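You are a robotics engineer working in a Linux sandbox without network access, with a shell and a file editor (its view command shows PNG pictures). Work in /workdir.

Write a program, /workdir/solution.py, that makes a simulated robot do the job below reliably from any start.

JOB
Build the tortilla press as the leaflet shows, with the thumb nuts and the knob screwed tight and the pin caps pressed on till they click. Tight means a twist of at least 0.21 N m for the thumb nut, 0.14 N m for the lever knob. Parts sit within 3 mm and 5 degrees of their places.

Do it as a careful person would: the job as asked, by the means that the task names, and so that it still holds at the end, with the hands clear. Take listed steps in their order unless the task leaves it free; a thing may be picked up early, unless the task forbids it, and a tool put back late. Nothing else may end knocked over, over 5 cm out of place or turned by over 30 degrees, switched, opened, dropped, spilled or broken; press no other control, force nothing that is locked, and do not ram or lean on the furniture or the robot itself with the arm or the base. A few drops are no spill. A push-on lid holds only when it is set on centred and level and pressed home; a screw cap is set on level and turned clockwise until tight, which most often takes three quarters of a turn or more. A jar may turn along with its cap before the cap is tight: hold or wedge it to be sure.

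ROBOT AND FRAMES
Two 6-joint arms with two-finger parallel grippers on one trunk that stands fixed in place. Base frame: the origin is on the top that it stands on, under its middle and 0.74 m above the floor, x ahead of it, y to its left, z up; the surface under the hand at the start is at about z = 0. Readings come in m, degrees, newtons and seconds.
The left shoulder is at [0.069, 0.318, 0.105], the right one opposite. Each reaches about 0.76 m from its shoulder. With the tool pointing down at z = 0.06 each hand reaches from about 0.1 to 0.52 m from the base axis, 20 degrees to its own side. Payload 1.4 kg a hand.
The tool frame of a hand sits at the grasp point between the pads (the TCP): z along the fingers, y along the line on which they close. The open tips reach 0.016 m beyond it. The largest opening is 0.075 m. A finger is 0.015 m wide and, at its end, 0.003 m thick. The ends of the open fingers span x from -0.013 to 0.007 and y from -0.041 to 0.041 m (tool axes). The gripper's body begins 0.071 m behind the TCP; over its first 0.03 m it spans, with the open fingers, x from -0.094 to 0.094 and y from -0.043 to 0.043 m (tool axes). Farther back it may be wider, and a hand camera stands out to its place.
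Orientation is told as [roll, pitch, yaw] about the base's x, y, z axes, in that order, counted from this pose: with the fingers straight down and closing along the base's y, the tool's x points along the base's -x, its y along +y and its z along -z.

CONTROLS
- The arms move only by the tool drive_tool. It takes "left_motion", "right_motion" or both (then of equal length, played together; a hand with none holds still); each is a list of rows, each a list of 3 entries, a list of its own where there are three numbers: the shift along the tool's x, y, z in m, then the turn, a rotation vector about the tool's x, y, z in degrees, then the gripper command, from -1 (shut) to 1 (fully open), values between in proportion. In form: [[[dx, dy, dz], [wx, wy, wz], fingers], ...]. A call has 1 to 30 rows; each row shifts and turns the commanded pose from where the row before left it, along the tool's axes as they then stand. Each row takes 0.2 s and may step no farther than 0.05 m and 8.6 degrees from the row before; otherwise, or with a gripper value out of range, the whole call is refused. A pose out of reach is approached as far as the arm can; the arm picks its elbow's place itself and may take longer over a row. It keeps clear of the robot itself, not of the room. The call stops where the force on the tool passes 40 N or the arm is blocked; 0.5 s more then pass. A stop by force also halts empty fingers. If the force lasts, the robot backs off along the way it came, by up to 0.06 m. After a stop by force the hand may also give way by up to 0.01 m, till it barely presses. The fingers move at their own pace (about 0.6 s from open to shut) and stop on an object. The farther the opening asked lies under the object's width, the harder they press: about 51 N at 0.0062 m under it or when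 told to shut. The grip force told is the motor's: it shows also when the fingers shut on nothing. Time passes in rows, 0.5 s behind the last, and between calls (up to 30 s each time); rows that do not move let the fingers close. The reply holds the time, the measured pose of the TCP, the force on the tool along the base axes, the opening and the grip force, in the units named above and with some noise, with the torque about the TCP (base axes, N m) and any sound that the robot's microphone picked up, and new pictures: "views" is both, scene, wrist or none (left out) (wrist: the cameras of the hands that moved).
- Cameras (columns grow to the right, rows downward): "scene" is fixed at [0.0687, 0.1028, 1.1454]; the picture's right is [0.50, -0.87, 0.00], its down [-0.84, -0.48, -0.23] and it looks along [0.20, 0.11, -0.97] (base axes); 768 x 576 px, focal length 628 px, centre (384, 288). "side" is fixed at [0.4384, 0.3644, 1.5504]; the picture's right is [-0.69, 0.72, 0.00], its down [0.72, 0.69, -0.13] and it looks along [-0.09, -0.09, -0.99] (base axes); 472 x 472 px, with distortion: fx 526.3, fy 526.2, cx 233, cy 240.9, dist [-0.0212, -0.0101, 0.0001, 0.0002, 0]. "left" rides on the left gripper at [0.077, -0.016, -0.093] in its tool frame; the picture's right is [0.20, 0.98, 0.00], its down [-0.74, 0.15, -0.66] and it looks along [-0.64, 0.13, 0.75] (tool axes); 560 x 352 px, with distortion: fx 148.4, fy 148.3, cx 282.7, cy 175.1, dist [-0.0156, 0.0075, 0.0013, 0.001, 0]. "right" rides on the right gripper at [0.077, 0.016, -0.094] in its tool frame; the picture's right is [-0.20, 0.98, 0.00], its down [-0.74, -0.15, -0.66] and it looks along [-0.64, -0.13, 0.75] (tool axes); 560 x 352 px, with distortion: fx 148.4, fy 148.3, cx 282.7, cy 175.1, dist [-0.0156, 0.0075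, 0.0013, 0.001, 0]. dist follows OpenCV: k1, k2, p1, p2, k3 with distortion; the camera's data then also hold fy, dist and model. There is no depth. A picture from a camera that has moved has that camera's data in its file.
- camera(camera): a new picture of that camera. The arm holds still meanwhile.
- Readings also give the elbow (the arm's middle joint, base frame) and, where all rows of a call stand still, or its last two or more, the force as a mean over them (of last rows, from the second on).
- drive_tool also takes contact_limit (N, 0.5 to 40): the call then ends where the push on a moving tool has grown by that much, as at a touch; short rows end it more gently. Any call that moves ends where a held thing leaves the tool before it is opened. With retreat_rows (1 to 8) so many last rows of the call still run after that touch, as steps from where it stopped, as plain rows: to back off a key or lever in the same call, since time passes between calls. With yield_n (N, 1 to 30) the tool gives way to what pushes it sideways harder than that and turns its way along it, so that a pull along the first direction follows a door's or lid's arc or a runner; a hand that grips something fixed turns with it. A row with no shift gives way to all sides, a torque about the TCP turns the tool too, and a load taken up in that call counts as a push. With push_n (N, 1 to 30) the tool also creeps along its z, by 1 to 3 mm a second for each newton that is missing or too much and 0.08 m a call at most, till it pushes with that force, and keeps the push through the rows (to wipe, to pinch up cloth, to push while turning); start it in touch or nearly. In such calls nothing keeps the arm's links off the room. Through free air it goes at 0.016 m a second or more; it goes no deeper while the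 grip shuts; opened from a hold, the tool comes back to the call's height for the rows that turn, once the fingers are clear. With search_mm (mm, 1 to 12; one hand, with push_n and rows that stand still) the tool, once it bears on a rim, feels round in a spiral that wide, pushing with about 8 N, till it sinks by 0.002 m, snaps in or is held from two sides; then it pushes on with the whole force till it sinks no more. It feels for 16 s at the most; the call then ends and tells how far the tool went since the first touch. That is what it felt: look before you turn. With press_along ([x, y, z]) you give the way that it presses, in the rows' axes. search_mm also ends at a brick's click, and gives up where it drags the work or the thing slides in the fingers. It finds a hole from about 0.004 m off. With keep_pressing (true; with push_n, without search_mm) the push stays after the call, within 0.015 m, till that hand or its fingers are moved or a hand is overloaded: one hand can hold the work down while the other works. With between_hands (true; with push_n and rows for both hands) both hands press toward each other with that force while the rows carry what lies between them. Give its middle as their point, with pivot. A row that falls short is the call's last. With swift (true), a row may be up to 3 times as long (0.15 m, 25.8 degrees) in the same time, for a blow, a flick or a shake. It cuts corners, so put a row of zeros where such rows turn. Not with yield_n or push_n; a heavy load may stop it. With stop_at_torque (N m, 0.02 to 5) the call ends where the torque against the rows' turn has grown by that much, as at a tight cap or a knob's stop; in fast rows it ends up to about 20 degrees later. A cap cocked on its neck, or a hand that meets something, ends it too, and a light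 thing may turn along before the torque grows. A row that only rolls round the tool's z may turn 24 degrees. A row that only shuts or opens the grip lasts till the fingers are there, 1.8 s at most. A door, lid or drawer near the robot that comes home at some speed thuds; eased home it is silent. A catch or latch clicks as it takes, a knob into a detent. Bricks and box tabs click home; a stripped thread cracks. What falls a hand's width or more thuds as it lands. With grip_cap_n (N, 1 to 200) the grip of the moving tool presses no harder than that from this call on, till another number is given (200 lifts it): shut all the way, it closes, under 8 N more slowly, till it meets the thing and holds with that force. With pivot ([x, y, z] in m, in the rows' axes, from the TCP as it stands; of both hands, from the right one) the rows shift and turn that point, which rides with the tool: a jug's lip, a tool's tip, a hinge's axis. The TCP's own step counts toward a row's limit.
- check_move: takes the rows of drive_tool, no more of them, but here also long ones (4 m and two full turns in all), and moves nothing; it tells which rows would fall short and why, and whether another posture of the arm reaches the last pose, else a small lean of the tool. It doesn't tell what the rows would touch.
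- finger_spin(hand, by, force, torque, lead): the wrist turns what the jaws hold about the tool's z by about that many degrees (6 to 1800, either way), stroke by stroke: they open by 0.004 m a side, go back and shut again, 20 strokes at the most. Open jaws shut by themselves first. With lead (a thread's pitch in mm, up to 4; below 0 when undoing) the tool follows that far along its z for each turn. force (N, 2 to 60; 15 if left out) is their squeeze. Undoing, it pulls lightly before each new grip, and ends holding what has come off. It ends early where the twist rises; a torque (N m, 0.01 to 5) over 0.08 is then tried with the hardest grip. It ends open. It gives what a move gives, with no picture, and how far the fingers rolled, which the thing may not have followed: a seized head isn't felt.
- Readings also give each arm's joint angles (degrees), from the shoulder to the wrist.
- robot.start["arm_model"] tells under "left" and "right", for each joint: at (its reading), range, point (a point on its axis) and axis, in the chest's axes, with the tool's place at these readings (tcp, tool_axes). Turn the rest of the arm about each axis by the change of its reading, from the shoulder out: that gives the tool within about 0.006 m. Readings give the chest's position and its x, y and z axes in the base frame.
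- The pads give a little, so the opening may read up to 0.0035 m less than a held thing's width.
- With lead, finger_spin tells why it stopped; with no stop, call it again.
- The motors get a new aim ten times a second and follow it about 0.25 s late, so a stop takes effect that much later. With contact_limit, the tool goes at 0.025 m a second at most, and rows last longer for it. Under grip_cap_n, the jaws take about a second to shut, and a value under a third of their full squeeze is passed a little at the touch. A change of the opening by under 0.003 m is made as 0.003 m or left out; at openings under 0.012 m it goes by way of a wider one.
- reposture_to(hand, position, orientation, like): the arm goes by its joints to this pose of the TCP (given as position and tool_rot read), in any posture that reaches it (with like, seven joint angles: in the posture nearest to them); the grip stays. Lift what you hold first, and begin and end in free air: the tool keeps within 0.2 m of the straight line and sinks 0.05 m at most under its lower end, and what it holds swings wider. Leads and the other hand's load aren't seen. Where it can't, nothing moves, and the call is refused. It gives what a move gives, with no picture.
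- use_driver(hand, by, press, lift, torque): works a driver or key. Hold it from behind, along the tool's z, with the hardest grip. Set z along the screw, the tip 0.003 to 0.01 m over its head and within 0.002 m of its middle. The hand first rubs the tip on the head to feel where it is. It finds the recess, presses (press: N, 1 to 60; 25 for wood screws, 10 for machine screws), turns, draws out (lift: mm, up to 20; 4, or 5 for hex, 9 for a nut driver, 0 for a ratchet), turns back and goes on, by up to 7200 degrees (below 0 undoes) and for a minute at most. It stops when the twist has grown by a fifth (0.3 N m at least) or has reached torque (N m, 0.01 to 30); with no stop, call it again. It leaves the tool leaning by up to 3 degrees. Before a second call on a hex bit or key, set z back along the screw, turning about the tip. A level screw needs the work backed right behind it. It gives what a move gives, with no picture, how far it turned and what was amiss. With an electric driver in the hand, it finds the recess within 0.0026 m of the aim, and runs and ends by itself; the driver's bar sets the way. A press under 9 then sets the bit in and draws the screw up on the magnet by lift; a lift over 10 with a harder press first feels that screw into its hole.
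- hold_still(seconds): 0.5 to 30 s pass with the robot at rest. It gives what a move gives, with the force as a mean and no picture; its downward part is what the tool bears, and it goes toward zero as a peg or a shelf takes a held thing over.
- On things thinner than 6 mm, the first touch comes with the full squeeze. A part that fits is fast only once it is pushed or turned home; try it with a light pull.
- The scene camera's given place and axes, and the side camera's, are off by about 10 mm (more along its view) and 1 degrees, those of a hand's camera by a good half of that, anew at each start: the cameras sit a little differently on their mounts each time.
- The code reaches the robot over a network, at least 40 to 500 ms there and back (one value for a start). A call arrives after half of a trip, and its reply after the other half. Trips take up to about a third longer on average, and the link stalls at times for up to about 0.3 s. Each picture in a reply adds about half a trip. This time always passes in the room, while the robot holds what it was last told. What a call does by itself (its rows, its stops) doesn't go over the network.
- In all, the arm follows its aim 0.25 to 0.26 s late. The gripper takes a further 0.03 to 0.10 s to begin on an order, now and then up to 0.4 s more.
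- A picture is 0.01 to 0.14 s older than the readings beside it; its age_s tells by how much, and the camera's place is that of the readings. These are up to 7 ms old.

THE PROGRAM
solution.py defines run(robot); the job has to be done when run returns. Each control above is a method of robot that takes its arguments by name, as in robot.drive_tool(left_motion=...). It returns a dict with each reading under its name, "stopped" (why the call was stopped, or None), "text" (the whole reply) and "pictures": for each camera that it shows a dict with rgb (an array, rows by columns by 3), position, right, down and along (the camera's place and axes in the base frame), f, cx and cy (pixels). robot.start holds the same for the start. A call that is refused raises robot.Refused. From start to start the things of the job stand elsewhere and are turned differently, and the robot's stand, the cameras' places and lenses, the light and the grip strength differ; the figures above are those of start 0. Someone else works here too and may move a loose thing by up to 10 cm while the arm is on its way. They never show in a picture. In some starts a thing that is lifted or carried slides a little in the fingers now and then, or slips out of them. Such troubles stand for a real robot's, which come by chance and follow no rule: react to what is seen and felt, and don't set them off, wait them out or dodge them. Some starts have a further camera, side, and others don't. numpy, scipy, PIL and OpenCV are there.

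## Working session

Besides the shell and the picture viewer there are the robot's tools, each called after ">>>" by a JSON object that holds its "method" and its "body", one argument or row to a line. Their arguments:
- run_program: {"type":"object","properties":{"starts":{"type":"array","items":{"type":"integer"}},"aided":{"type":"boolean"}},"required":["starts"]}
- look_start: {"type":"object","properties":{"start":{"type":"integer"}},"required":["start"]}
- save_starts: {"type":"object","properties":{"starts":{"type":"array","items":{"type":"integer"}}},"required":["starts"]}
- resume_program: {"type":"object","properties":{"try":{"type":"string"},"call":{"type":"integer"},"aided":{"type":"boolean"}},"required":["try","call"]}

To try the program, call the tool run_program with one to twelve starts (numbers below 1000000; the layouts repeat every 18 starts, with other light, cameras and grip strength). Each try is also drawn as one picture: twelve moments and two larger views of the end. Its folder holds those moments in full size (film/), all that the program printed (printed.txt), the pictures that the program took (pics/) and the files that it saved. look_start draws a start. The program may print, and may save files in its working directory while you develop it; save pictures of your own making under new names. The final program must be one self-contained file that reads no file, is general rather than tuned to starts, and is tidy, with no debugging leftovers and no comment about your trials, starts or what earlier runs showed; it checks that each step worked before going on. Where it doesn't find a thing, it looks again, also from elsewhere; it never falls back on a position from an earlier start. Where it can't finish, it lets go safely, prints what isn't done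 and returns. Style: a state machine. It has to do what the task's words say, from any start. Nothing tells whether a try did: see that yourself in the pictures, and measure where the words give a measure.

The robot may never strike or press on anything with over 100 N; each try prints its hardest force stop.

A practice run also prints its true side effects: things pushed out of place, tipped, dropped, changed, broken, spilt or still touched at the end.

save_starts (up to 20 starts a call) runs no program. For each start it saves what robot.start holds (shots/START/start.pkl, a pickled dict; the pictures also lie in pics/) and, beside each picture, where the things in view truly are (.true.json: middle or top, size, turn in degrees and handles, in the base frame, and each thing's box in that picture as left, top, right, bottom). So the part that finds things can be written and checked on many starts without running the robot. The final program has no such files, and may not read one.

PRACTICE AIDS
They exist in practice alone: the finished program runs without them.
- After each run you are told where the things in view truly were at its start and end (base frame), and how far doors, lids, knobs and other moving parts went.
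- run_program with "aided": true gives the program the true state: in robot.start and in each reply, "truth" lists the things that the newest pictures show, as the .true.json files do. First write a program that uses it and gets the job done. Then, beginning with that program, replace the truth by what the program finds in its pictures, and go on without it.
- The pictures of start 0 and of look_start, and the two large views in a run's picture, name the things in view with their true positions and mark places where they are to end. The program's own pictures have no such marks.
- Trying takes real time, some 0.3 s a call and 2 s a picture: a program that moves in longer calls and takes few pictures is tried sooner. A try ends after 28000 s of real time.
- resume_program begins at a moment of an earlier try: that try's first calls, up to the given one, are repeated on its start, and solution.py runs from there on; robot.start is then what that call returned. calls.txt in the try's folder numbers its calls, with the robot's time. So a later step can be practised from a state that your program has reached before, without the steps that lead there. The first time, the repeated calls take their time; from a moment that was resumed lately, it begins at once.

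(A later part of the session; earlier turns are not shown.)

```bash
cd /workdir; grep -nE "STATE|TROUBLE|ASK|MOVE|FORGET|SCAN|ABORT" runs/057_start126/log.txt | cut -c1-250; echo; grep -nE "STATE|TROUBLE|ASK|MOVE|FORGET|SCAN|ABORT" runs/058_start134/log.txt | cut -c1-250; cat runs/058_start134/printed.txt
```

```text
2:[918 0s] STATE choose lever cap
8:[919 0s] SCAN found [] missing [] 0.8s
9:[919 0s] MOVE right 4.76  [458.2  112.2   11.13] way [ 0.05 -0.59  0.81] grip [   0.   -8.    8. -107.  107.   35.] 1.1s
10:[919 0s] STATE fetch lever cap
29:[932 2101s] STATE fit lever cap
100:[964 2182s] ASK [('right', array([ 66.,  45., -43.,  50.,  16., -21.])), ('left', array([ 50., -27.,  57.,  63., -54., -24.]))] every row is in reach
102:[966 2184s] ASK [('right', array([ 67.,  45., -44.,  43.,  18., -21.])), ('left', array([ 50., -27.,  58.,  68., -56., -25.]))] every row is in reach
104:[968 2186s] ASK [('right', array([ 68.,  45., -44.,  40.,  19., -21.])), ('left', array([ 49., -27.,  58.,  70., -57., -25.]))] every row is in reach
106:[970 2188s] ASK [('right', array([ 68.,  45., -45.,  37.,  20., -21.])), ('left', array([ 49., -27.,  58.,  72., -58., -25.]))] every row is in reach
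123:[980 2207s] STATE review lever cap
136:[984 2220s] STATE tick_off lever cap
139:[985 2222s] STATE choose knob
144:[986 2222s] SCAN found [] missing [] 0.7s
145:[986 2222s] MOVE left 0.14  [84.62 77.34 17.19] way [0. 0. 1.] grip [ -1.   1.  29.  83. 144. -11.] 1.2s
146:[986 2222s] STATE fetch knob
161:[996 2249s] STATE fit knob
191:[1008 2278s] STATE tighten knob
280:[1065 2463s] STATE review knob
335:[1090 2526s] STATE review knob
348:[1094 2537s] STATE tick_off knob
351:[1095 2539s] STATE finish knob

2:[808 0s] STATE choose lever cap
7:[809 0s] SCAN found [] missing [] 1.1s
8:[809 0s] MOVE left 11.8 relay [510.16 133.95  11.15] way [0. 0. 1.] grip [ -7.   0.   7.  -0. 135.  -0.] 2.4s
9:[809 0s] STATE fetch lever cap
25:[820 2113s] STATE set_down lever cap
30:[822 2116s] FORGET knob [370.6   26.04  17.05]
41:[828 2128s] STATE choose lever cap
45:[829 2128s] SCAN found [('knob', [370.0, 26.0])] missing [] 1.1s
46:[829 2128s] MOVE right 4.55  [402.76  97.59  11.1 ] way [0. 0. 1.] grip [   0.   -8.    8. -107.  107.   35.] 1.3s
47:[829 2128s] STATE fetch lever cap
53:[832 2140s] FORGET knob [369.64  25.56  17.15]
60:[833 2141s] SCAN found [] missing ['knob'] 0.3s
61:[833 2141s] STATE choose lever cap
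66:[834 2141s] SCAN found [('knob', [370.0, 26.0])] missing [] 0.8s
67:[834 2141s] MOVE right 4.57  [402.64  97.86  11.16] way [0. 0. 1.] grip [   0.   -8.    8. -107.  107.   35.] 1.0s
68:[834 2141s] STATE fetch lever cap
73:[836 2145s] FORGET knob [369.62  25.53  17.15]
80:[837 2146s] SCAN found [] missing ['knob'] 0.3s
81:[837 2146s] STATE choose lever cap
86:[838 2146s] SCAN found [('knob', [370.0, 25.0])] missing [] 0.7s
87:[838 2146s] MOVE right 4.57  [402.7   97.94  11.18] way [0. 0. 1.] grip [   0.   -8.    8. -107.  107.   35.] 0.9s
88:[838 2146s] STATE fetch lever cap
93:[840 2149s] FORGET knob [369.62  25.49  17.15]
100:[841 2150s] SCAN found [] missing ['knob'] 0.3s
101:[841 2150s] STATE choose lever cap
106:[842 2150s] SCAN found [('knob', [370.0, 25.0])] missing [] 0.7s
107:[842 2150s] MOVE right 4.57  [402.75  98.    11.19] way [0. 0. 1.] grip [   0.   -8.    8. -107.  107.   35.] 1.0s
108:[842 2150s] STATE fetch lever cap
113:[844 2153s] FORGET knob [369.63  25.45  17.15]
120:[845 2154s] SCAN found [] missing ['knob'] 0.3s
121:[845 2154s] STATE choose lever cap
126:[846 2154s] SCAN found [('knob', [370.0, 25.0])] missing [] 0.7s
127:[846 2154s] MOVE right 4.57  [402.77  98.01  11.2 ] way [0. 0. 1.] grip [   0.   -8.    8. -107.  107.   35.] 0.9s
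128:[846 2154s] STATE fetch lever cap
133:[848 2157s] FORGET knob [369.67  25.4   17.15]
140:[849 2158s] SCAN found [] missing ['knob'] 0.3s
141:[849 2158s] STATE choose lever cap
146:[850 2158s] SCAN found [('knob', [370.0, 25.0])] missing [] 0.7s
147:[850 2158s] MOVE right 4.57  [402.79  98.02  11.21] way [0. 0. 1.] grip [   0.   -8.    8. -107.  107.   35.] 0.9s
148:[850 2158s] STATE fetch lever cap
153:[852 2161s] FORGET knob [369.64  25.43  17.15]
160:[853 2162s] SCAN found [] missing ['knob'] 0.3s
161:[853 2162s] STATE choose lever cap
166:[854 2162s] SCAN found [('knob', [370.0, 25.0])] missing [] 0.7s
167:[854 2162s] MOVE right 4.57  [402.79  98.02  11.22] way [0. 0. 1.] grip [  -0.   -8.    8. -107.  107.   35.] 0.8s
168:[854 2162s] STATE fetch lever cap
173:[856 2165s] FORGET knob [369.66  25.41  17.15]
180:[857 2166s] SCAN found [] missing ['knob'] 0.3s
181:[857 2166s] STATE choose lever cap
186:[858 2166s] SCAN found [('knob', [370.0, 25.0])] missing [] 0.7s
187:[858 2166s] MOVE right 4.57  [402.8   98.03  11.22] way [0. 0. 1.] grip [  -0.   -8.    8. -107.  107.   35.] 0.9s
188:[858 2166s] STATE fetch lever cap
193:[860 2170s] FORGET knob [369.67  25.41  17.15]
200:[861 2171s] SCAN found [] missing ['knob'] 0.3s
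201:[861 2171s] STATE choose lever cap
206:[862 2171s] SCAN found [('knob', [370.0, 25.0])] missing [] 0.7s
207:[862 2171s] MOVE right 4.57  [402.81  98.03  11.23] way [0. 0. 1.] grip [   0.   -8.    8. -107.  107.   35.] 0.9s
208:[862 2171s] STATE fetch lever cap
213:[864 2174s] FORGET knob [369.65  25.41  17.15]
220:[865 2175s] SCAN found [] missing ['knob'] 0.3s
221:[865 2175s] STATE choose lever cap
226:[866 2175s] SCAN found [('knob', [370.0, 25.0])] missing [] 0.7s
227:[866 2175s] MOVE right 4.57  [402.83  98.03  11.23] way [0. 0. 1.] grip [   0.   -8.    8. -107.  107.   35.] 0.9s
228:[866 2175s] STATE fetch lever cap
233:[868 2178s] FORGET knob [369.67  25.4   17.15]
240:[869 2179s] SCAN found [] missing ['knob'] 0.3s
241:[869 2179s] STATE choose lever cap
246:[870 2179s] SCAN found [('knob', [370.0, 25.0])] missing [] 0.7s
247:[870 2179s] MOVE right 4.56  [402.84  98.03  11.23] way [0. 0. 1.] grip [   0.   -8.    8. -107.  107.   35.] 0.9s
248:[870 2179s] STATE fetch lever cap
253:[872 2182s] FORGET knob [369.69  25.42  17.15]
260:[873 2183s] SCAN found [] missing ['knob'] 0.3s
261:[873 2183s] STATE choose lever cap
266:[874 2183s] SCAN found [('knob', [370.0, 25.0])] missing [] 0.7s
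267:[874 2183s] MOVE right 4.57  [402.83  98.02  11.24] way [0. 0. 1.] grip [   0.   -8.    8. -107.  107.   35.] 0.9s
268:[874 2183s] STATE fetch lever cap
273:[876 2186s] FORGET knob [369.64  25.4   17.15]
280:[877 2187s] SCAN found [] missing ['knob'] 0.3s
281:[877 2187s] STATE choose lever cap
286:[878 2187s] SCAN found [('knob', [370.0, 25.0])] missing [] 0.6s
287:[878 2187s] MOVE right 4.57  [402.83  98.02  11.24] way [0. 0. 1.] grip [   0.   -8.    8. -107.  107.   35.] 0.8s
288:[878 2187s] STATE fetch lever cap
293:[880 2190s] FORGET knob [369.61  25.37  17.15]
300:[881 2191s] SCAN found [] missing ['knob'] 0.3s
301:[881 2191s] STATE choose lever cap
306:[882 2191s] SCAN found [('knob', [370.0, 25.0])] missing [] 0.7s
307:[882 2191s] MOVE right 4.57  [402.84  98.01  11.24] way [0. 0. 1.] grip [  -0.   -8.    8. -107.  107.   35.] 0.9s
308:[882 2191s] STATE fetch lever cap
313:[884 2194s] FORGET knob [369.65  25.4   17.15]
320:[885 2195s] SCAN found [] missing ['knob'] 0.3s
321:[885 2195s] STATE choose lever cap
326:[886 2195s] SCAN found [('knob', [370.0, 25.0])] missing [] 0.7s
327:[886 2195s] MOVE right 4.57  [402.84  98.01  11.25] way [0. 0. 1.] grip [   0.   -8.    8. -107.  107.   35.] 0.9s
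328:[886 2195s] STATE fetch lever cap
333:[888 2198s] FORGET knob [369.66  25.37  17.15]
340:[889 2199s] SCAN found [] missing ['knob'] 0.3s
341:[889 2199s] STATE choose lever cap
346:[890 2199s] SCAN found [('knob', [370.0, 25.0])] missing [] 0.7s
347:[890 2199s] MOVE right 4.56  [402.84  98.01  11.25] way [0. 0. 1.] grip [  -0.   -8.    8. -107.  107.   35.] 0.9s
348:[890 2199s] STATE fetch lever cap
353:[892 2202s] FORGET knob [369.64  25.36  17.15]
360:[893 2204s] SCAN found [] missing ['knob'] 0.3s
361:[893 2204s] STATE choose lever cap
366:[894 2204s] SCAN found [('knob', [370.0, 25.0])] missing [] 0.7s
367:[894 2204s] MOVE right 4.56  [402.84  98.01  11.25] way [0. 0. 1.] grip [   0.   -8.    8. -107.  107.   35.] 0.9s
368:[894 2204s] STATE fetch lever cap
373:[896 2207s] FORGET knob [369.64  25.37  17.15]
380:[897 2208s] SCAN found [] missing ['knob'] 0.3s
381:[897 2208s] STATE choose lever cap
386:[898 2208s] SCAN found [('knob', [370.0, 25.0])] missing [] 0.6s
387:[898 2208s] MOVE right 4.56  [402.83  98.01  11.26] way [0. 0. 1.] grip [  -0.   -8.    8. -107.  107.   35.] 0.8s
388:[898 2208s] STATE fetch lever cap
393:[900 2211s] FORGET knob [369.65  25.35  17.15]
400:[901 2212s] SCAN found [] missing ['knob'] 0.3s
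401:[901 2212s] STATE choose lever cap
406:[902 2212s] SCAN found [('knob', [370.0, 25.0])] missing [] 0.6s
407:[902 2212s] MOVE right 4.57  [402.83  98.    11.26] way [0. 0. 1.] grip [   0.   -8.    8. -107.  107.   35.] 0.8s
408:[902 2212s] STATE fetch lever cap
413:[904 2215s] FORGET knob [369.69  25.36  17.15]
420:[905 2216s] SCAN found [] missing ['knob'] 0.3s
421:[905 2216s] STATE choose lever cap
426:[906 2216s] SCAN found [('knob', [370.0, 25.0])] missing [] 0.7s
427:[906 2216s] MOVE right 4.57  [402.82  98.    11.26] way [0. 0. 1.] grip [   0.   -8.    8. -107.  107.   35.] 0.9s
428:[906 2216s] STATE give_up lever cap
Not done: lever cap, knob
```

```bash
cd /workdir; sed -n 25,75p runs/058_start134/log.txt | cut -c1-220; cat src/s09_search.py
```

```text
[820 2113s] STATE set_down lever cap
[821 2115s] drive_tool l n=9 p=[401.89  95.83  44.34] lag=[ 0.01 -0.38  3.36] dq=[-0.37 -0.22  0.16 -0.25  0.72 -0.06] F=[-5.7, 3.8, -1.5] M=[0.01, -0.15, 0.0] w=17.4/59.1   head pan, tilt: [23.0, 59.7]
[822 2116s] picture left crept 0.6 
[822 2116s]    see base OK 0.47/1192 d [ 0.5  0.5 -0.5 -0.   0.1 -0.1] sd [0.33 0.29 0.18 0.1  0.1  0.12] 0.14s
[822 2116s]    see knob OK 0.26/128 d [ 1.4  0.8 -0.6  0.1 -0.   0.1] sd [0.26 0.23 0.34 0.1  0.11 0.2 ] 0.04s
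[822 2116s] FORGET knob [370.6   26.04  17.05]
[822 2116s]    see cap OK 0.65/79 0.66/79 0.66/79 d [ 0.   0.1  0.1  0.   0.1 -0. ] sd [0.58 0.24 0.19 0.62 0.87 0.68] 0.19s
[823 2120s] drive_tool l n=14 p=[401.78  95.36  33.96] lag=[-0.11 -0.62  1.15] dq=[-0.17  0.22  0.07 -0.2   0.19 -0.22] F=[-0.1, -0.3, -0.5] M=[0.03, -0.01, 0.01] w=17.4/59.4   head pan, tilt: [23.0, 59.7]
[824 2123s] drive_tool l n=10 p=[402.18  96.37  21.6 ] lag=[0.26 0.36 2.77] dq=[-0.15 -0.12 -0.01  0.    0.34 -0.19] F=[4.7, -2.7, 0.7] M=[-0.01, 0.07, -0.02] w=17.4/59.1   head pan, tilt: [23.0, 59.7]
[824 2123s] WORK 0.7 [-0.18  0.41  0.81 -0.01 -0.23  0.03]
[825 2124s] drive_tool l n=4 p=[402.57  96.27  21.93] lag=[ 0.4 -0.1  0.3] dq=[-0.11  0.2   0.03 -0.25  0.09 -0.12] F=[-0.4, -0.7, 0.0] M=[0.02, -0.02, -0.06] w=25.4/0.1   head pan, tilt: [23.0, 59.7]
[826 2126s] drive_tool l n=6 p=[402.74  96.39  53.94] lag=[-0.3  -0.63 -2.79] dq=[-0.28  0.46  0.33 -0.55  0.26 -0.29] F=[-0.7, 1.0, -1.0] M=[-0.03, -0.04, 0.02] w=25.4/0.1   head pan, tilt: [23.0, 59.7]
[827 2127s] picture left crept 0.5 
[827 2127s]    see cap OK 0.55/64 0.55/64 0.54/64 d [0.7 0.6 0.  0.  0.  0.1] sd [0.36 0.36 0.42 0.13 0.14 1.59] 0.22s
[828 2128s] hold_still {'seconds': 0.5}  head pan, tilt: [23.0, 59.7]
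[828 2128s] CHECKPOINT set_down done=12
[828 2128s] STATE choose lever cap
[829 2128s]    see base OK 0.50/617 d [ 0.1  0.1 -0.  -0.   0.   0. ] sd [0.26 0.2  0.24 0.06 0.06 0.08] 0.18s
[829 2128s]    see cap OK 0.55/50 0.56/36 0.58/50 d [ 0.4  0.5 -0.  -0.  -0.  -0.1] sd [0.52 0.41 0.27 0.07 0.07 1.5 ] 0.27s
[829 2128s]    see leaflet OK 0.78/317 d [ 0. -0.  0. -0. -0.  0.] sd [4.05 4.05 4.02 1.   1.   1.01] 0.07s
[829 2128s] SCAN found [('knob', [370.0, 26.0])] missing [] 1.1s
[829 2128s] MOVE right 4.55  [402.76  97.59  11.1 ] way [0. 0. 1.] grip [   0.   -8.    8. -107.  107.   35.] 1.3s
[829 2128s] STATE fetch lever cap
[830 2135s] drive_tool l n=22 p=[120.5  640.04 226.4 ] lag=[0.09 0.98 1.44] dq=[-0.14  0.36 -0.4  -0.1   0.2  -0.24] F=[-0.3, -3.4, -3.9] M=[0.14, 0.03, 0.04] w=25.4/0.0   head pan, tilt: [23.0, 59.7]
[831 2140s] drive_tool r n=20 p=[403.58  85.94  55.73] lag=[-1.63 -2.94  1.07] dq=[ 0.01 -1.05  1.47 -0.21 -0.1   0.36] F=[6.6, 3.9, 2.0] M=[-0.07, 0.01, 0.03] w=35.8/0.1   head pan, tilt: [23.0, 59.7]
[832 2140s] picture right crept 0.5 
[832 2140s]    see base OK 0.51/729 d [-0.6 -0.2 -0.6 -0.1  0.1  0.1] sd [0.34 0.4  0.26 0.12 0.1  0.12] 0.09s
[832 2140s]    see knob NO 0.10/160 d [-0.8 -1.3 -0.3  0.1  0.  -0. ] sd [0.97 0.74 0.4  0.13 0.12 0.2 ] 0.05s
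[832 2140s] FORGET knob [369.64  25.56  17.15]
[832 2140s]    see cap OK 0.44/93 0.45/90 0.45/90 d [-0.3  0.4  0.1 -0.  -0.   0.2] sd [0.26 0.47 0.28 0.13 0.12 1.25] 0.07s
[832 2140s]    see leaflet OK 0.68/234 d [ 0. -0.  0.  0. -0.  0.] sd [4.06 4.09 4.04 1.01 1.01 1.02] 0.05s
[833 2141s] picture right crept 0.0 
[833 2141s]    see base OK 0.52/739 d [-0.  -0.  -0.1 -0.   0.  -0. ] sd [0.25 0.34 0.21 0.11 0.09 0.11] 0.08s
[833 2141s]    see cap OK 0.47/91 0.47/91 0.47/90 d [ 0.   0.2 -0.   0.  -0.   0.1] sd [0.21 0.42 0.25 0.12 0.11 1.1 ] 0.11s
[833 2141s]    see leaflet OK 0.68/235 d [ 0. -0.  0.  0. -0. -0.] sd [4.05 4.08 4.03 1.01 1.   1.02] 0.04s
[833 2141s] SCAN found [] missing ['knob'] 0.3s
[833 2141s] STATE choose lever cap
[834 2141s]    see base OK 0.58/1070 d [ 0.1  0.  -0.   0.  -0.   0. ] sd [0.24 0.18 0.23 0.06 0.06 0.07] 0.11s
[834 2141s]    see rest OK 0.58/68 d [ 0. -0.  0. -0.  0. -0.] sd [0.22 0.17 0.24 0.07 0.07 0.15] 0.02s
[834 2141s]    see cap OK 0.50/40 0.50/25 0.52/41 d [ 0.  -0.   0.  -0.   0.  -0.1] sd [0.34 0.3  0.26 0.07 0.07 1.08] 0.15s
[834 2141s]    see leaflet OK 0.75/317 d [ 0.  0.  0. -0. -0.  0.] sd [4.05 4.05 4.02 1.   1.   1.01] 0.10s
[834 2141s] SCAN found [('knob', [370.0, 26.0])] missing [] 0.8s
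[834 2141s] MOVE right 4.57  [402.64  97.86  11.16] way [0. 0. 1.] grip [   0.   -8.    8. -107.  107.   35.] 1.0s
[834 2141s] STATE fetch lever cap
[835 2144s] drive_tool r n=2 p=[403.21  87.99  55.96] lag=[-1.16 -1.77  1.23] dq=[ 0.09 -0.97  1.32 -0.4  -0.18  0.55] F=[-0.6, -1.5, -0.5] M=[0.0, 0.0, 0.02] w=35.8/0.1   head pan, tilt: [23.0, 59.7]
[836 2145s] picture right crept 0.2 
[836 2145s]    see base OK 0.51/751 d [-0.1  0.1 -0.1 -0.   0.   0. ] sd [0.34 0.35 0.22 0.11 0.08 0.11] 0.09s
[836 2145s]    see knob NO 0.10/143 d [-0.4 -1.4 -0.3  0.  -0.  -0. ] sd [0.93 0.72 0.36 0.12 0.1  0.2 ] 0.05s
[836 2145s] FORGET knob [369.62  25.53  17.15]
[836 2145s]    see cap OK 0.47/93 0.49/93 0.49/93 d [ 0.   0.1  0.   0.  -0.   0.1] sd [0.21 0.4  0.25 0.11 0.11 0.96] 0.08s
[836 2145s]    see leaflet OK 0.67/237 d [ 0.  0.  0. -0. -0.  0.] sd [4.05 4.08 4.03 1.01 1.   1.02] 0.06s
# ---------------------------------------------------------------------------------------------
# Finding the parts
# ---------------------------------------------------------------------------------------------

RING, MATCH = 32, 0.5


@dataclass(eq=False)
class Guise:
    """A way in which a kind of part lies on the table, and the yaws that tell its turns apart.

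    A sighting counts when its likeness in colour plus twice its edge score reaches the bar.
    """

    kind: str
    paint: str
    bar: float
    yaws: range
    lying: np.ndarray
    wobble: float = 0.05

    @property
    def upright(self):
        return self.lying[2, 2] > 0.8

    def tipped(self, axis, degrees, yaws):
        """The same part after it has tumbled about one of its axes."""
        turned = turn(axis, degrees)
        lowest = apply(turned, SHAPES[self.kind].points)[:, 2].min()
        return replace(self, yaws=yaws, lying=raised(turned, 0.3 * MM - lowest), bar=self.bar - 0.1, wobble=2.0)

    @cached_property
    def probes(self):
        """Two rings round the part, on the table and at its top, and then points inside it."""
        shape = SHAPES[self.kind]
        points = np.random.default_rng(0).uniform(shape.low, shape.high, (4000, 3))
        inner = np.any([(points @ normals.T < offsets - 1 * MM).all(1) for normals, offsets, *_ in shape.solids], 0)
        body = apply(self.lying, shape.points)
        hull = cv2.convexHull(body[:, :2].astype(np.float32), clockwise=False)[:, 0]
        sides = np.roll(hull, -1, 0) - hull
        ends = np.cumsum(norm(sides))
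        stations = np.linspace(0, ends[-1], RING, endpoint=False)
        i = np.searchsorted(ends, stations)
        along = unit(sides[i])
        rim = hull[i] + sides[i] - along * (ends[i] - stations)[:, None]
        rim += along[:, ::-1] * (1, -1) * (0.005 + 0.04 * shape.radius)
        return np.vstack([ring(rim, 0), ring(rim, body[:, 2].max()), apply(self.lying, points[inner][:48])])

    def probes_at(self, T):
        return apply(T @ inv(self.lying), self.probes)


def guises(kind, paint, bar, yaws, *tumbles, lying=shift()):
    first = Guise(kind, paint, bar, yaws, lying)
    return kind, [first] + [first.tipped(*tumble) for tumble in tumbles]


ROUND, HALF_TURN, FULL_TURN = range(0, 360, 360), range(0, 180, 15), range(0, 360, 12)
GUISES = dict([
    guises("base", "wood", 2.0, range(-90, 90, 10)),
    guises("plate", "wood", 1.85, range(0, 360, 10)),
    guises("leaflet", "print", 1.9, range(-42, 43, 7), lying=turn(1, 30)),
    guises("lever", "wood", 1.85, range(0, 180, 5), *[(0, side, range(0, 180, 5)) for side in (90, -90)]),
    guises("hinge", "light", 1.85, range(0, 180, 9), (1, 96, FULL_TURN)),
    guises("fork", "dark", 1.7, range(0, 180, 9), (1, 93, FULL_TURN)),
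    guises("rest", "wood", 1.6, range(0, 180, 10)),
    guises("pad", "light", 2.0, HALF_TURN, (0, 90, HALF_TURN)),
    guises("knob", "red", 1.9, ROUND, (0, 180, ROUND), (0, 90, FULL_TURN), (0, 67, FULL_TURN)),
    guises("nut", "brass", 1.8, ROUND, (0, 180, ROUND), (0, 90, HALF_TURN), (0, -90, HALF_TURN)),
    guises("pin", "dark", 1.35, FULL_TURN, (0, 9, FULL_TURN), (0, -90, range(0, 45, 15)), lying=at(z=11.2)),
    guises("cap", "red", 1.4, range(-60, 90, 60), (0, 90, range(0, 45, 15)), lying=at(z=11.1)),
])
COUNTS = {"nut": 4, "pin": 2, "cap": 2}
RIVALS = (("base", "plate"), ("leaflet",), ("lever", "hinge", "fork", "rest", "pad"), ("knob", "nut", "pin", "cap"))
GROOVES = [end @ at(x, 29) for end in TWICE for x in (-30, 30)]
BOARDS = {"base": BOARD_TOP * MM, "plate": PLATE_TOP * MM}
SWIVEL = np.eye(6)[0]
OVERLOOK, DRAWN_UP, LEANING_OUT = np.array([(0, 0, -5, 85, 0, 0), (0, -22, -8, 78, 0, 0), (0, 10, -20, 80, 0, 0)])
Place = namedtuple("Place", "lie floor stand")
TOUR = ((0, 90), (45, -100), (-40, 0), (15, 0), (-55, 100), (0, -100), (60, 90), (-55, -100))


@cache
def marks(kind):
    """The edges of a part that would lie elsewhere if it were turned end for end."""
    shape = copy.copy(SHAPES[kind])
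    odd = cKDTree(apply(TWICE[1], shape.points)).query(shape.points)[0] > 2 * MM
    shape.samples = [np.vstack(shape.samples)[odd]]
    return shape.done()


def edge_proof(fit):
    """How many more edges a fit meets than it would by chance."""
    return max(fit.score - 0.22, 0.0) * fit.size if fit else 0.0


def stud_proof(picture, T, hidden):
    """How plainly a pale spot shows on the lever's wood where its stud is at T."""
    rings = [ring(disc(radius, (LEVER_STUD_X, 0), corners), LEVER_TOP + height)
             for radius, corners, height in ((9, 16, 0), (3, 8, 3), (1, 8, 3))]
    points = apply(T, np.vstack(rings) * MM)
    cells = picture.cells(points)
    if hidden(points).any() or not cells[0].all() or unit(inv(T)[:3, 3])[2] < 0.3:
        return 0.0
    pale, on_wood = picture.rgb[cells].min(-1).astype(float), picture.paints["wood"][cells][:16].mean() > 0.65
    return 1.25 * PROVEN * ramp(np.sort(pale[16:])[-3] - np.median(pale[:16]), 35, 70) * on_wood


def marks_proof(picture, kind, T, hidden):
    """How much better a part's marks show in the picture at T than turned end for end."""
    as_is, turned = (edge_proof(refine(picture, marks(kind), U, spread(0.3, 0.1), hidden, np.zeros(6)))
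                     + (stud_proof(picture, U, hidden) if kind == "lever" else 0.0) for U in T @ TWICE)
    return as_is - turned


def mouth_proof(picture, kind, T, hidden):
    """Whether a cap's end that faces the camera has a hole in it, or none, as it should at T."""
    facing = unit(inv(T)[:3, 3])[1]
    face = np.vstack([disc(radius, corners=16) for radius in (6.8, 8, 1.2, 2.5, 3.8)])
    points = apply(T, ring(face, np.sign(facing) * CAP_HALF, "y") * MM)
    if abs(facing) < 0.5 or norm(T[:3, 3]) > 0.3 or hidden(points).any() or not picture.cells(points)[0].all():
        return 0.0
    values, plane = picture.rgb[picture.cells(points)][:, 0], np.c_[face, np.ones(len(face))]
    misses = values - plane @ np.linalg.lstsq(plane[:32], values[:32], rcond=None)[0]
    rim, middle = (np.sqrt(np.mean(some ** 2)) for some in (misses[:32], misses[32:]))
    return np.sign(facing) * np.clip(6 * (middle / (rim + 0.5) - 1.9), -5, 5) * (rim < 5)


def painted_share(picture, guise, T, hidden):
    """How much of what can be seen of a part at T has the part's colour."""
    points = guise.probes_at(T)[2 * RING:]
    cells = picture.cells(points)
    shown = (cells[0] > 0) & ~hidden(points)
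    return picture.paints[guise.paint][cells][shown].sum() / (shown.sum() + 1)


def lies_in(thing, other, gap=0.0):
    """Whether a good part of a thing is inside another, or within a gap of it."""
    points = thing.guise.probes_at(inv(other.pose) @ thing.pose)[2 * RING:]
    return (shape_distance(other.shape, points) < gap).mean() > 0.2


def largest_first(thing):
    return thing.kind == "leaflet", -thing.shape.radius


def level(floor):
    return 0.0 if floor is None else floor.pose[2, 3] + BOARDS[floor.kind]


def bare(picture, floor):
    """How much each pixel looks like a floor with nothing on it."""
    return picture.paints["table" if floor is None else "board"]


def stands(spots, floor=None):
    """Poses on a floor from rows of x, y and yaw."""
    poses = turn(2, spots[:, 2])
    poses[:, :3, 3] = ring(spots[:, :2], level(floor))
    return poses


def onto_floor(camera, points, floor=None):
    """Where the lines of sight through points meet a floor, all in the camera's frame."""
    fall = np.maximum(-points @ camera[2, :3], 0.1 * norm(points))
    return points * ((camera[2, 3] - level(floor)) / fall)[..., None]


def resemblance(picture, guise, floor, cells, free):
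    """From a part's probes: the share of it in free view, and how much that looks like the part."""
    free = free * (cells[0] > 0)
    paint, ground = picture.paints[guise.paint][cells] * free, bare(picture, floor)[cells] * free
    shown = free[..., 2 * RING:].mean(-1)
    painted = (paint + free - ground)[..., 2 * RING:].mean(-1) / np.maximum(shown, 0.01) - 1
    other = free - paint if guise.kind == "leaflet" else np.maximum(ground, 0.4 * (free - paint))
    clear = np.maximum(other[..., :RING], other[..., RING:2 * RING])
    known = np.maximum(np.minimum(free[..., :RING], free[..., RING:2 * RING]), clear)
    return shown, np.maximum(painted, 0) * (clear + 0.5 * (1 - known)).mean(-1)


class Search:
    """Looks through one picture for parts of the right colour and outline with bare floor round them."""

    def __init__(self, picture, camera, hidden, floor=None):
        self.picture, self.into, self.eye, self.floor = picture, inv(camera), camera[:3, 3], floor
        columns, rows = (np.arange(2, size, 4) for size in picture.size)
        self.rays = picture.rays(grid(rows, columns)[:, ::-1])
        covered = hidden(onto_floor(camera, self.rays, floor)).reshape(len(rows), -1).astype(np.uint8)
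        self.free = 1 - cv2.resize(cv2.dilate(covered, np.ones((2, 2))), tuple(picture.size))

    def match(self, guise, poses, in_view):
        """Scores for poses on the floor; they fade where less than the share in_view is shown."""
        scores = []
        for some in np.array_split(poses, 1 + len(poses) // 1000):
            cells = self.picture.cells(apply(self.into @ some, guise.probes))
            shown, likeness = resemblance(self.picture, guise, self.floor, cells, self.free[cells])
            scores.append(likeness * ramp(shown, in_view - 0.3, in_view))
        return np.concatenate(scores)

    def candidates(self, guise, count, low, high, in_view, slant=0.4):
        """The likeliest poses for a part on the floor between two corners."""
        shape, picture, floor = SHAPES[guise.kind], self.picture, self.floor
        breadth = np.median(shape.high - shape.low)
        step, centre = np.clip(breadth / 5, 0.004, 0.02), guise.probes[2 * RING:].mean(0)
< truncated lines 256-331 >
...ther; turns it round if they say so."""
        if thing.kind in TWO_ENDED and thing.proof < 5 * PROVEN:
            T, hidden = inv(viewer.pose) @ thing.pose, self.screen(viewer, [thing])
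            thing.proof += (mouth_proof if thing.kind == "cap" else marks_proof)(picture, thing.kind, T, hidden)
            if thing.proof < -1:
                thing.rebase(TWICE[1])
                thing.proof = -thing.proof

    def tell_lie(self, picture, viewer, thing):
        """In a close and slanting view, weighs the ways in which a thing could lie; tells whether it did."""
        hidden, centre, found = self.screen(viewer, [thing]), thing.centre, {}
        sight = viewer.pose[:3, 3] - centre
        if norm(sight) > 0.26 + thing.shape.radius or unit(sight)[2] > 0.79:
            return False
        search, gains = self.search(picture, viewer, thing.floor, thing), np.zeros_like(thing.lie_proofs)
        for lie, guise in enumerate(GUISES[thing.kind]):
            spin = np.r_[0, 0, 0, guise.lying[2, :3]] * 0.45 * (guise.yaws.step % 360) * DEG
            for sector in [replace(guise, yaws=guise.yaws[i:i + 3]) for i in range(0, len(guise.yaws), 3)]:
                for stand in search.candidates(sector, 1, centre - 0.02, centre + 0.02, 0.9, slant=0.2):
                    T = search.into @ stand @ guise.lying
                    fit = fit_shape(picture, thing.shape, T, spread(2, 2) + np.outer(spin, spin), hidden)
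                    if edge_proof(fit) > gains[lie]:
                        gains[lie], found[lie] = edge_proof(fit), Place(lie, thing.floor, stand)
        proofs = thing.lie_proofs + np.maximum(gains - gains.max(), -1.5 * PROVEN)
        lie = proofs.argmax()
        if gains[lie] < 1.5 * PROVEN:
            return False
        self.forget(thing)
        self.adopt(picture, viewer, thing, found[lie])
        thing.lie_proofs = proofs
        return True

    def crowded(self, thing, viewer):
        """Whether a thing would lie in another, or could be one of its kind that is known already."""
        return any(lies_in(thing, other) or other.kind == thing.kind
                   and norm(other.centre - thing.centre) < 0.015 + 2.5 * self.doubt(viewer, other)
                   for other in self.things)

    def try_place(self, picture, viewer, thing, place):
        """Sets a missing thing where the search puts it, and gives its fit there."""
        thing.lie, thing.floor, stand = place
        guise, wobble = thing.guise, thing.guise.wobble
        thing.put(None, stand @ guise.lying, spread(0.01, 0.01))
        thing.blur(thing.looseness((60, 60, 0.14 + wobble / 5), (wobble, wobble, 0.45 * guise.yaws.step)))
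        if self.crowded(thing, viewer):
            return None
        T, _, prior = self.belief.relation(viewer, thing)
        sight = unit(inv(T)[:3, 3] - thing.shape.middle)
        located = np.pad(np.eye(3) - np.outer(sight, sight), (0, 3)) / (0.002 + 0.045 * thing.shape.radius) ** 2
        fit = fit_shape(picture, thing.shape, T, np.linalg.inv(np.linalg.inv(prior) + located), self.screen(viewer))
        return fit if fit and fit.score > GOOD_FIT and fit.size > 15 else None

    def adopt(self, picture, viewer, thing, place):
        """Counts a missing thing as found where the search puts it, if it fits there.

        What was only glimpsed in that place was a piece of this thing.
        """
        fit = self.try_place(picture, viewer, thing, place)
        if fit:
            self.belief.absorb(viewer, thing, fit)
            for other in list(self.things):
                if other.parent is None and not other.seen_close and lies_in(other, thing, 0.002):
                    self.forget(other)
            self.missing.remove(thing)
            self.things.append(thing)
            thing.proof, thing.seen_close = 0.0, False
            thing.doubt_lie(thing.kind in self.upset)
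            self.tell_ends(picture, viewer, thing)

    def offers(self, picture, viewer, search, kind, leniency):
        """Places where a missing kind of part seems to lie, as (merit, kind, place)."""
        wanted, in_view = [thing for thing in self.missing if thing.kind == kind], 0.9 - leniency
        corners = (-0.02, -self.walls[2]), (self.walls[0] + 0.02, self.walls[1])
        for lie, guise in enumerate(GUISES[kind][:None if kind in self.upset else 1] if wanted else []):
            poses = search.candidates(guise, len(wanted) + 2, *corners, in_view)
            if kind == "pin" and lie == 0 and search.floor is None:
                poses += [t.pose @ groove for t in self.things if t.kind == "rest" for groove in GROOVES]
            for stand in poses:
                score, place = search.match(guise, stand[None], in_view)[0], Place(lie, search.floor, stand)
                fit = score > MATCH and self.try_place(picture, viewer, wanted[0], place)
                if fit and score + 2 * fit.score > guise.bar - leniency:
                    yield score + 2 * fit.score - guise.bar, kind, place

    def search(self, picture, viewer, floor=None, *but):
        return Search(picture, viewer.pose, self.screen(viewer, [floor, *but]), floor)

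    def adopt_offers(self, picture, viewer, search, kinds, leniency):
        """Gives the places that are offered to the missing things of some kinds; tells whether there were any."""
        offers = [offer for kind in kinds for offer in self.offers(picture, viewer, search, kind, leniency)]
        for _, kind, place in sorted(offers, key=lambda offer: -offer[0]):
            thing = next((thing for thing in self.missing if thing.kind == kind), None)
            if thing:
                self.adopt(picture, viewer, thing, place)
        return len(offers) > 0

    def scan(self, picture, viewer, leniency=0.0):
        """Checks the known things in a picture, and looks through it for the missing ones."""
        for thing in sorted(self.things, key=largest_first):
            if thing.parent is None and not (thing.lie_unsure and self.tell_lie(picture, viewer, thing)):
                self.recheck(picture, viewer, thing, self.leeway(thing) if thing.kind == "cap" else None)
        search = self.search(picture, viewer)
        self.note_table(picture, viewer, search)
        for kinds in RIVALS:
            if self.adopt_offers(picture, viewer, search, kinds, leniency):
                search = self.search(picture, viewer)
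        for board in [thing for thing in self.things if thing.kind in BOARDS]:
            fallen = sorted({thing.kind for thing in self.missing if thing.guise.paint != "wood"} & self.upset)
            if fallen:
                self.adopt_offers(picture, viewer, self.search(picture, viewer, board), fallen, leniency)

    def note_table(self, picture, viewer, search):
        """Walls may stand at the table's edges: widens the free room to the table that is surely there."""
        table = cv2.erode(((picture.paints["table"] > 0.7) & (search.free > 0)).astype(np.uint8), np.ones((5, 5)))
        rays = search.rays[table[2::4, 2::4].ravel() > 0]
        rays = rays[-rays @ viewer.pose[2, :3] > 0.35 * norm(rays)]
        if len(rays) > 50:
            J = viewer.jacobian()
            errors = 2 * np.linalg.cholesky(J @ self.belief.covariance @ J.T).T
            reaches = [np.sort(apply(camera, onto_floor(camera, rays)) @ WALL_WAYS.T, 0)[-8]
                       for camera in viewer.pose @ twist(np.vstack([errors, -errors]))]
            self.walls = np.maximum(self.walls, np.min(reaches, 0))

    def look(self, arm, *wanted, others=0):
        """Measures the wanted things, and some others in view; tells whether it saw the first."""
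        picture = self.wrist_picture(arm)
        into = inv(arm.camera.pose)
        points = {t: apply(into, t.centre) for t in self.things if t not in wanted and t.parent is None}
        shown = [t for t, point in points.items() if picture.shows(point, picture.project(point))]
        shown.sort(key=lambda t: norm(points[t]) - 1.5 * t.shape.radius)
        fits = {}
        for thing in sorted({*wanted, *shown[:others]}, key=largest_first):
            if thing is arm.held and thing.kind == "pin":
                continue  # It swings in the fingers along this camera's line of sight.
            measure = self.recheck if thing.parent is None else self.observe
            fits[thing] = measure(picture, arm.camera, thing, self.leeway(thing) if thing in wanted else None)
        return fits.get(wanted[0]) is not None

    def scan_with(self, camera, leniency=0.0):
        """Scans a new picture from a hand, or from a fixed camera given by name."""
        if camera in self.arms:
            self.scan(self.wrist_picture(camera), camera.camera, leniency)
        else:
            self.scan(self.picture(camera), self.fixed_cameras[camera], leniency)

    def parking(self, arm):
        """A posture drawn up and swung as far out of the way as the walls allow."""
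        qs = np.vstack([LEANING_OUT, *[DRAWN_UP] * 7]) + np.outer((80, 80, 60, 40, 20, 10, 0, -15), SWIVEL) * arm.side
        gaps = Space(arm, FULL_OPENING, [], self.walls).clearance(qs)
        return qs[np.minimum(gaps, 0.02).argmax()]

    def park(self, arm):
        q = self.parking(arm)
        if np.abs(arm.q - q).max() > 8:
            self.travel(arm, q)

    def view(self, arm, thing, avoid=()):
        """Brings a hand's camera near a thing, away from the places to avoid; tells whether it could."""
        leans, steepness = ((-15, -25, -35, -45), 0.5) if thing.lie_unsure else ((20, 0, -20, -40), 0.8)
        yaw, lean, back, aside = grid(np.arange(0, 360, 20), leans, (0, 0.03, 0.07), (0.03, 0, -0.04)).T
        offsets = raised(raised(shift(), aside, X), back + 0.07 + thing.shape.radius / 2, -Z)
        poses = shift(*thing.centre) @ turn(2, yaw) @ turn(1, lean) @ DOWN @ offsets
        qs, eyes = arm.solve(poses), (poses @ arm.camera.local)[:, :3, 3]
        sights = unit(eyes - thing.centre)
        costs = norm(qs - arm.q) / 150 + back / 0.05 + np.abs(aside) / 0.06
        costs += (3 + 5 * thing.lie_unsure) * np.abs(sights[:, 2] - steepness)
        if thing.kind == "cap":
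            costs -= 5 * np.abs(sights @ thing.pose[:3, 1])
        if thing.kind == "lever":
            corners = 1.25 * np.array([thing.shape.low, thing.shape.high])
            ends = apply(inv(poses @ arm.camera.local) @ thing.pose, corners)
            costs += 6 * ~arm.lens.shows(ends, arm.lens.project(ends)).all(1)
        for eye in avoid:
            costs += 3 * ramp(norm(eyes - eye), 0.15, 0)
        good, space = np.flatnonzero(arm.slack(qs) > 4), self.space(arm, FULL_OPENING)
        good = good[np.minimum(space.clearance(qs[good]), space.zone_gap(qs[good])) > 0.025]
        if len(good):
            self.travel(arm, qs[good[costs[good].argmin()]], FULL_OPENING)
        return len(good) > 0

    def watch(self, arm, thing, base, key=0, postures=()):
        """Brings a hand's camera to where it best tells how a part, near one of its keys, stands to the base.

        It keeps clear of the other arm, also in further postures. Tells whether it found a place.
        """
        how, other, count = HANDLING[thing.kind], self.other(arm), 8000
        point, random = apply(thing.pose, how.keys[key]), np.random.default_rng(int(self.reply["t"]))
        yaw, lean, tilt, far = random.uniform((0, -70, -30, 0.07), (360, 30, 30, 0.24), (count, 4)).T
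        poses = turn(2, yaw) @ turn(1, lean) @ turn(0, tilt) @ DOWN
        sights = unit(np.c_[random.uniform((-0.9, -0.7), (0.9, 0.1), (count, 2)), np.ones(count)]) * far[:, None]
        poses[:, :3, 3] = point - (poses[:, :3, :3] @ apply(arm.camera.local, sights)[..., None])[..., 0]
        qs = arm.solve(poses)
        qs = qs[arm.slack(qs) > 4][:400]
        space, balls = self.space(arm, FULL_OPENING), [other.balls(q, FULL_OPENING / 2) for q in (other.q, *postures)]
        space.other = tuple(map(np.concatenate, zip(*balls)))
        qs = qs[np.minimum(space.clearance(qs), space.zone_gap(qs)) > 0.025][:60]
        priors = {thing: spread(3, 3), base: spread(3, 1)}
        assemblies = {each: self.assembly(each) for each in priors}

        def vagueness(q):
            total = 0.0
            with arm.supposing(q):
                for each, (members, shape) in assemblies.items():
                    T = inv(arm.camera.pose) @ each.pose
                    chosen = arm.lens.outline(shape, T, self.screen(arm.camera, members), gap=4)[0]
                    motion = arm.lens.sensitivity(shape, T, chosen)
                    after = np.linalg.inv(np.linalg.inv(priors[each]) + motion.T @ motion / (1 + len(chosen) / 100))
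                    for mark in how.keys:
                        A = adjoint(inv(thing.pose @ shift(*mark)) @ each.pose)[:3] * how.weights[:, None]
                        total += np.trace(A @ after @ A.T)
            return total

        for q in sorted(qs, key=vagueness)[:3]:
            with suppress(Trouble):
                self.travel(arm, q, FULL_OPENING)
                return True
        return False

    def tour(self, wanted):
        """Looks over the table from ever more places, and ever less strictly, while wanted() holds."""
        for leniency in (0.0, 0.15, 0.3):
            for swivel, roll in TOUR:
                for name in self.fixed_cameras:
                    if wanted():
                        self.scan_with(name, leniency)
                for arm in self.arms:
                    q = OVERLOOK + arm.side * np.array([swivel, 0, 0, 0, 0, roll])
                    if wanted() and self.space(arm, FULL_OPENING).clearance(q[None])[0] > ROOMY:
                        self.travel(arm, q, FULL_OPENING)
                        self.scan_with(arm, leniency)

    def seek(self, kind, wanted):
        """Looks for the missing things of a kind where they were last, then all over the table."""
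        for thing in [thing for thing in self.missing if thing.kind == kind and thing.seen_close]:
            for arm in self.nearest_arms(thing):
                if wanted():
                    self.park(self.other(arm))
                    if self.view(arm, thing):
                        self.scan_with(arm)
        if wanted():
            for arm in self.arms:
                self.park(arm)
        self.tour(wanted)

    def inspect(self, thing, arms):
        """Looks at a thing from close by until it is measured and its lie and its ends are told."""
        eyes = []
        for arm in [arm for arm in arms for _ in range(2)]:
            if thing not in self.things or thing.seen_close and not (thing.lie_unsure or thing.ends_unsure):
                return
            self.park(self.other(arm))
            if self.view(arm, thing, eyes):
                eyes.append(arm.camera.pose[:3, 3])
                self.scan_with(arm)

    def nearest_arms(self, thing):
        return sorted(self.arms, key=lambda arm: norm(arm.mount[:3, 3] - thing.centre))
```

```bash
cd /workdir; sed -n 195,275p src/s09_search.py; sed -n 1,24p runs/058_start134/log.txt | cut -c1-200; ls runs/058_start134 | grep -E "ov08(22|32|29)"
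```

```text
            cells = self.picture.cells(apply(self.into @ some, guise.probes))
            shown, likeness = resemblance(self.picture, guise, self.floor, cells, self.free[cells])
            scores.append(likeness * ramp(shown, in_view - 0.3, in_view))
        return np.concatenate(scores)

    def candidates(self, guise, count, low, high, in_view, slant=0.4):
        """The likeliest poses for a part on the floor between two corners."""
        shape, picture, floor = SHAPES[guise.kind], self.picture, self.floor
        breadth = np.median(shape.high - shape.low)
        step, centre = np.clip(breadth / 5, 0.004, 0.02), guise.probes[2 * RING:].mean(0)
        places = grid(np.arange(low[0], high[0], step), np.arange(low[1], high[1], step), [level(floor)])
        if floor:
            places = places[shape_distance(floor.shape, apply(inv(floor.pose), places - 0.005 * Z)) < -0.003]
        places = places + centre * Z
        far, cells = norm(places - self.eye), picture.cells(apply(self.into, places))
        painted = cv2.dilate(picture.paints[guise.paint], np.ones((5, 5)))[cells] > 0.5
        places = places[painted & (bare(picture, floor)[cells] < 0.6) & (self.free[cells] > 0) & (cells[0] > 0)
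                        & (self.eye[2] - level(floor) > slant * far) & (picture.focal[0] * breadth > 8 * far)]
        spots = np.c_[np.repeat(places[:, :2], len(guise.yaws), 0), np.tile(guise.yaws, len(places))]
        spots[:, :2] -= apply(turn(2, spots[:, 2]), centre)[:, :2]
        scores = self.match(guise, stands(spots, floor), in_view)
        found = []
        while len(found) < count and len(spots) and scores.max() > 0.6 * MATCH:
            spot = spots[scores.argmax()]
            scores[norm(spots[:, :2] - spot[:2]) < max(0.6 * shape.radius, 0.016)] = 0
            for share in (0.5, 0.25):
                near = spot + grid(*[range(-2, 3)] * 3) * share * (step, step, guise.yaws.step % 360)
                values = self.match(guise, stands(near, floor), in_view)
                spot = near[values > values.max() - 0.01].mean(0)
            found.append(stands(spot[None], floor)[0])
        return found


class Finder(Rig):
    """Keeps track of which things are found and which are missing; the kinds in upset may have tumbled."""

    def __init__(self, robot):
        super().__init__(robot)
        self.missing = [Thing(self.belief, kind) for kind in GUISES for _ in range(COUNTS.get(kind, 1))]
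        self.upset = set()
        self.fixed_cameras = {name: Frame(self.belief, None, Picture(data).stated_pose, spread((10, 10, 15), 1))
                              for name, data in robot.start["pictures"].items() if name not in SIDES}

    def forget(self, thing):
        thing.hand_to(None)
        self.things.remove(thing)
        self.missing.append(thing)

    def doubt(self, viewer, thing):
        """How far, across the line of sight, a thing may lie from where a camera expects it."""
        T, _, covariance = self.belief.relation(viewer, thing)
        sight = unit(inv(T)[:3, 3] - thing.shape.middle)
        A = (np.eye(3) - np.outer(sight, sight)) @ adjoint(pose(None, -thing.shape.middle))[:3]
        return np.sqrt(np.trace(A @ covariance @ A.T))

    def recheck(self, picture, viewer, thing, leeway=None):
        """Measures a thing that lies loose; forgets it if it plainly is not there."""
        hidden, guise, floor = self.screen(viewer, [thing, thing.floor]), thing.guise, thing.floor

        def probe(T):
            points = guise.probes_at(T)
            return picture.cells(points), ~hidden(onto_floor(viewer.pose, points, floor))

        T = inv(viewer.pose) @ thing.pose
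        doubt = self.doubt(viewer, thing) / thing.shape.radius
        (rows, columns), free = probe(T)
        shown = (free & (rows > 0))[2 * RING:]
        if doubt > 0.6 + 0.006 / thing.shape.radius or (shown.mean() < 0.15 and thing.kind != "base"):
            return None
        fit = self.observe(picture, viewer, thing, leeway,
                           lambda U: doubt < 0.2 or resemblance(picture, guise, floor, *probe(U))[1] > 0.3)
        sight = viewer.pose[:3, 3] - thing.centre
        pixels = picture.focal[0] * np.median(thing.shape.high - thing.shape.low) / norm(sight)
        if doubt < 0.3 and pixels > (16 if fit else 8) and not (fit and 1.3 + 2 * fit.score > guise.bar):
            empty = (bare(picture, floor)[rows, columns][2 * RING:] * shown).mean()
            plain = shown.mean() > 0.85 and norm(sight) < 0.25 and unit(sight)[2] > 0.7
            if empty > (0.55 if fit or thing.kind != "base" else 0.12) or plain and not (fit and thing.kind == "base"):
                self.forget(thing)
                return None
        if fit:
            thing.seen_close |= norm(sight) < 0.3 and shown.mean() > 0.6
[808 0s] restored /workdir/runs/056_start134/cp0808_2082.80.pkl
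[808 0s] STATE choose lever cap
[809 0s]    see base OK 0.57/921 d [ 0.2 -0.1  0.   0.  -0.   0. ] sd [0.29 0.24 0.24 0.06 0.07 0.09] 0.20s
[809 0s]    see rest OK 0.57/68 d [ 0. -0.  0. -0.  0. -0.] sd [0.23 0.17 0.24 0.07 0.07 0.15] 0.05s
[809 0s]    see knob OK 0.61/31 d [-0. -0. -0.  0. -0. -0.] sd [0.65 0.46 0.29 0.07 0.08 0.18] 0.04s
[809 0s]    see leaflet OK 0.77/299 d [ 0.  0.  0. -0. -0.  0.] sd [4.05 4.06 4.02 1.   1.   1.01] 0.26s
[809 0s] SCAN found [] missing [] 1.1s
[809 0s] MOVE left 11.8 relay [510.16 133.95  11.15] way [0. 0. 1.] grip [ -7.   0.   7.  -0. 135.  -0.] 2.4s
[809 0s] STATE fetch lever cap
[810 2090s] drive_tool r n=19 p=[ 282.08 -347.46  333.25] lag=[ 2.14 -1.62 -0.12] dq=[-0.45  0.04  0.22 -0.38  0.39 -0.09] F=[1.6, -0.2, 4.0] M=[0.08, 0.06, 0.01] w=74.8/0.1   head pan, tilt: [23.0, 5
[811 2095s] drive_tool l n=23 p=[503.7  131.99  58.66] lag=[ 0.17 -2.22  5.26] dq=[ 0.05 -0.53 -0.21  0.65 -0.32 -0.06] F=[0.4, 0.7, 1.7] M=[0.02, 0.1, -0.04] w=28.8/0.1   head pan, tilt: [23.0, 59.7]
[812 2096s] picture left crept 0.1 
[812 2096s]    see cap OK 0.43/95 0.43/99 0.43/95 d [-0.1 -0.1 -0.2 -0.   0.   0.1] sd [0.45 0.3  0.28 0.14 0.14 1.18] 0.21s
[812 2096s]    see leaflet OK 0.65/264 d [ 0.  -0.1  0.1  0.  -0.  -0. ] sd [4.07 4.07 4.03 1.01 1.01 1.02] 0.08s
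[813 2100s] drive_tool l n=14 p=[503.97 130.62  46.3 ] lag=[ 0.59 -1.47  0.15] dq=[ 0.02  0.05  0.17 -0.11  0.08  0.12] F=[0.8, -0.6, -0.1] M=[-0.03, -0.01, 0.03] w=28.8/0.0   head pan, tilt: [23.0, 5
[814 2100s] picture left crept 0.5 
[814 2100s]    see cap OK 0.46/79 0.50/75 0.49/74 d [ 0.3  0.9  0.2  0.   0.  -0. ] sd [0.51 0.33 0.26 0.14 0.14 1.12] 0.20s
[815 2102s] drive_tool l n=4 p=[502.28 130.4   24.86] lag=[-0.92 -1.73  3.63] dq=[-0.34 -0.54  0.4  -0.09  0.53 -0.15] F=[0.3, -0.3, -0.2] M=[0.03, 0.04, -0.01] w=28.8/0.1   head pan, tilt: [23.0, 59.
[816 2106s] drive_tool l n=14 p=[502.34 129.39  16.79] lag=[-0.78 -2.2  -1.37] dq=[-0.26  0.25  0.14 -0.11  0.12  0.07] F=[-0.4, -0.6, -0.2] M=[0.04, 0.01, 0.03] w=28.8/0.0   head pan, tilt: [23.0, 59
[817 2109s] drive_tool l n=14 p=[503.47 131.3   18.16] lag=[ 0.82  0.9  -0.07] dq=[-0.07  0.12  0.48 -0.69  0.15  0.09] F=[-0.4, -0.1, -0.2] M=[-0.01, 0.01, -0.01] w=28.8/0.0   head pan, tilt: [23.0, 
[818 2110s] drive_tool l n=2 p=[503.76 131.44  18.47] lag=[ 0.26 -0.22  0.29] dq=[-0.14  0.11  0.46 -0.73  0.25  0.07] F=[-0.7, 1.0, 0.5] M=[-0.04, -0.03, -0.02] w=17.4/58.8 {'grip_cap_n': 200}  head 
[819 2112s] drive_tool l n=6 p=[503.03 131.79  49.53] lag=[-0.56  0.68 -3.9 ] dq=[-0.06  0.41  0.96 -1.12  0.13  0.1 ] F=[1.4, -1.2, -0.7] M=[0.0, -0.03, 0.02] w=17.4/59.0   head pan, tilt: [23.0, 59.
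[820 2113s] picture left crept 0.2 
[820 2113s]    see cap OK 0.63/76 0.63/81 0.64/82 d [-0.3  0.1 -0.1  0.   1.8 -0. ] sd [0.62 0.27 0.23 0.66 1.06 0.69] 0.21s
ov0822_560.jpg
ov0829_768.jpg
ov0832_560.jpg
```

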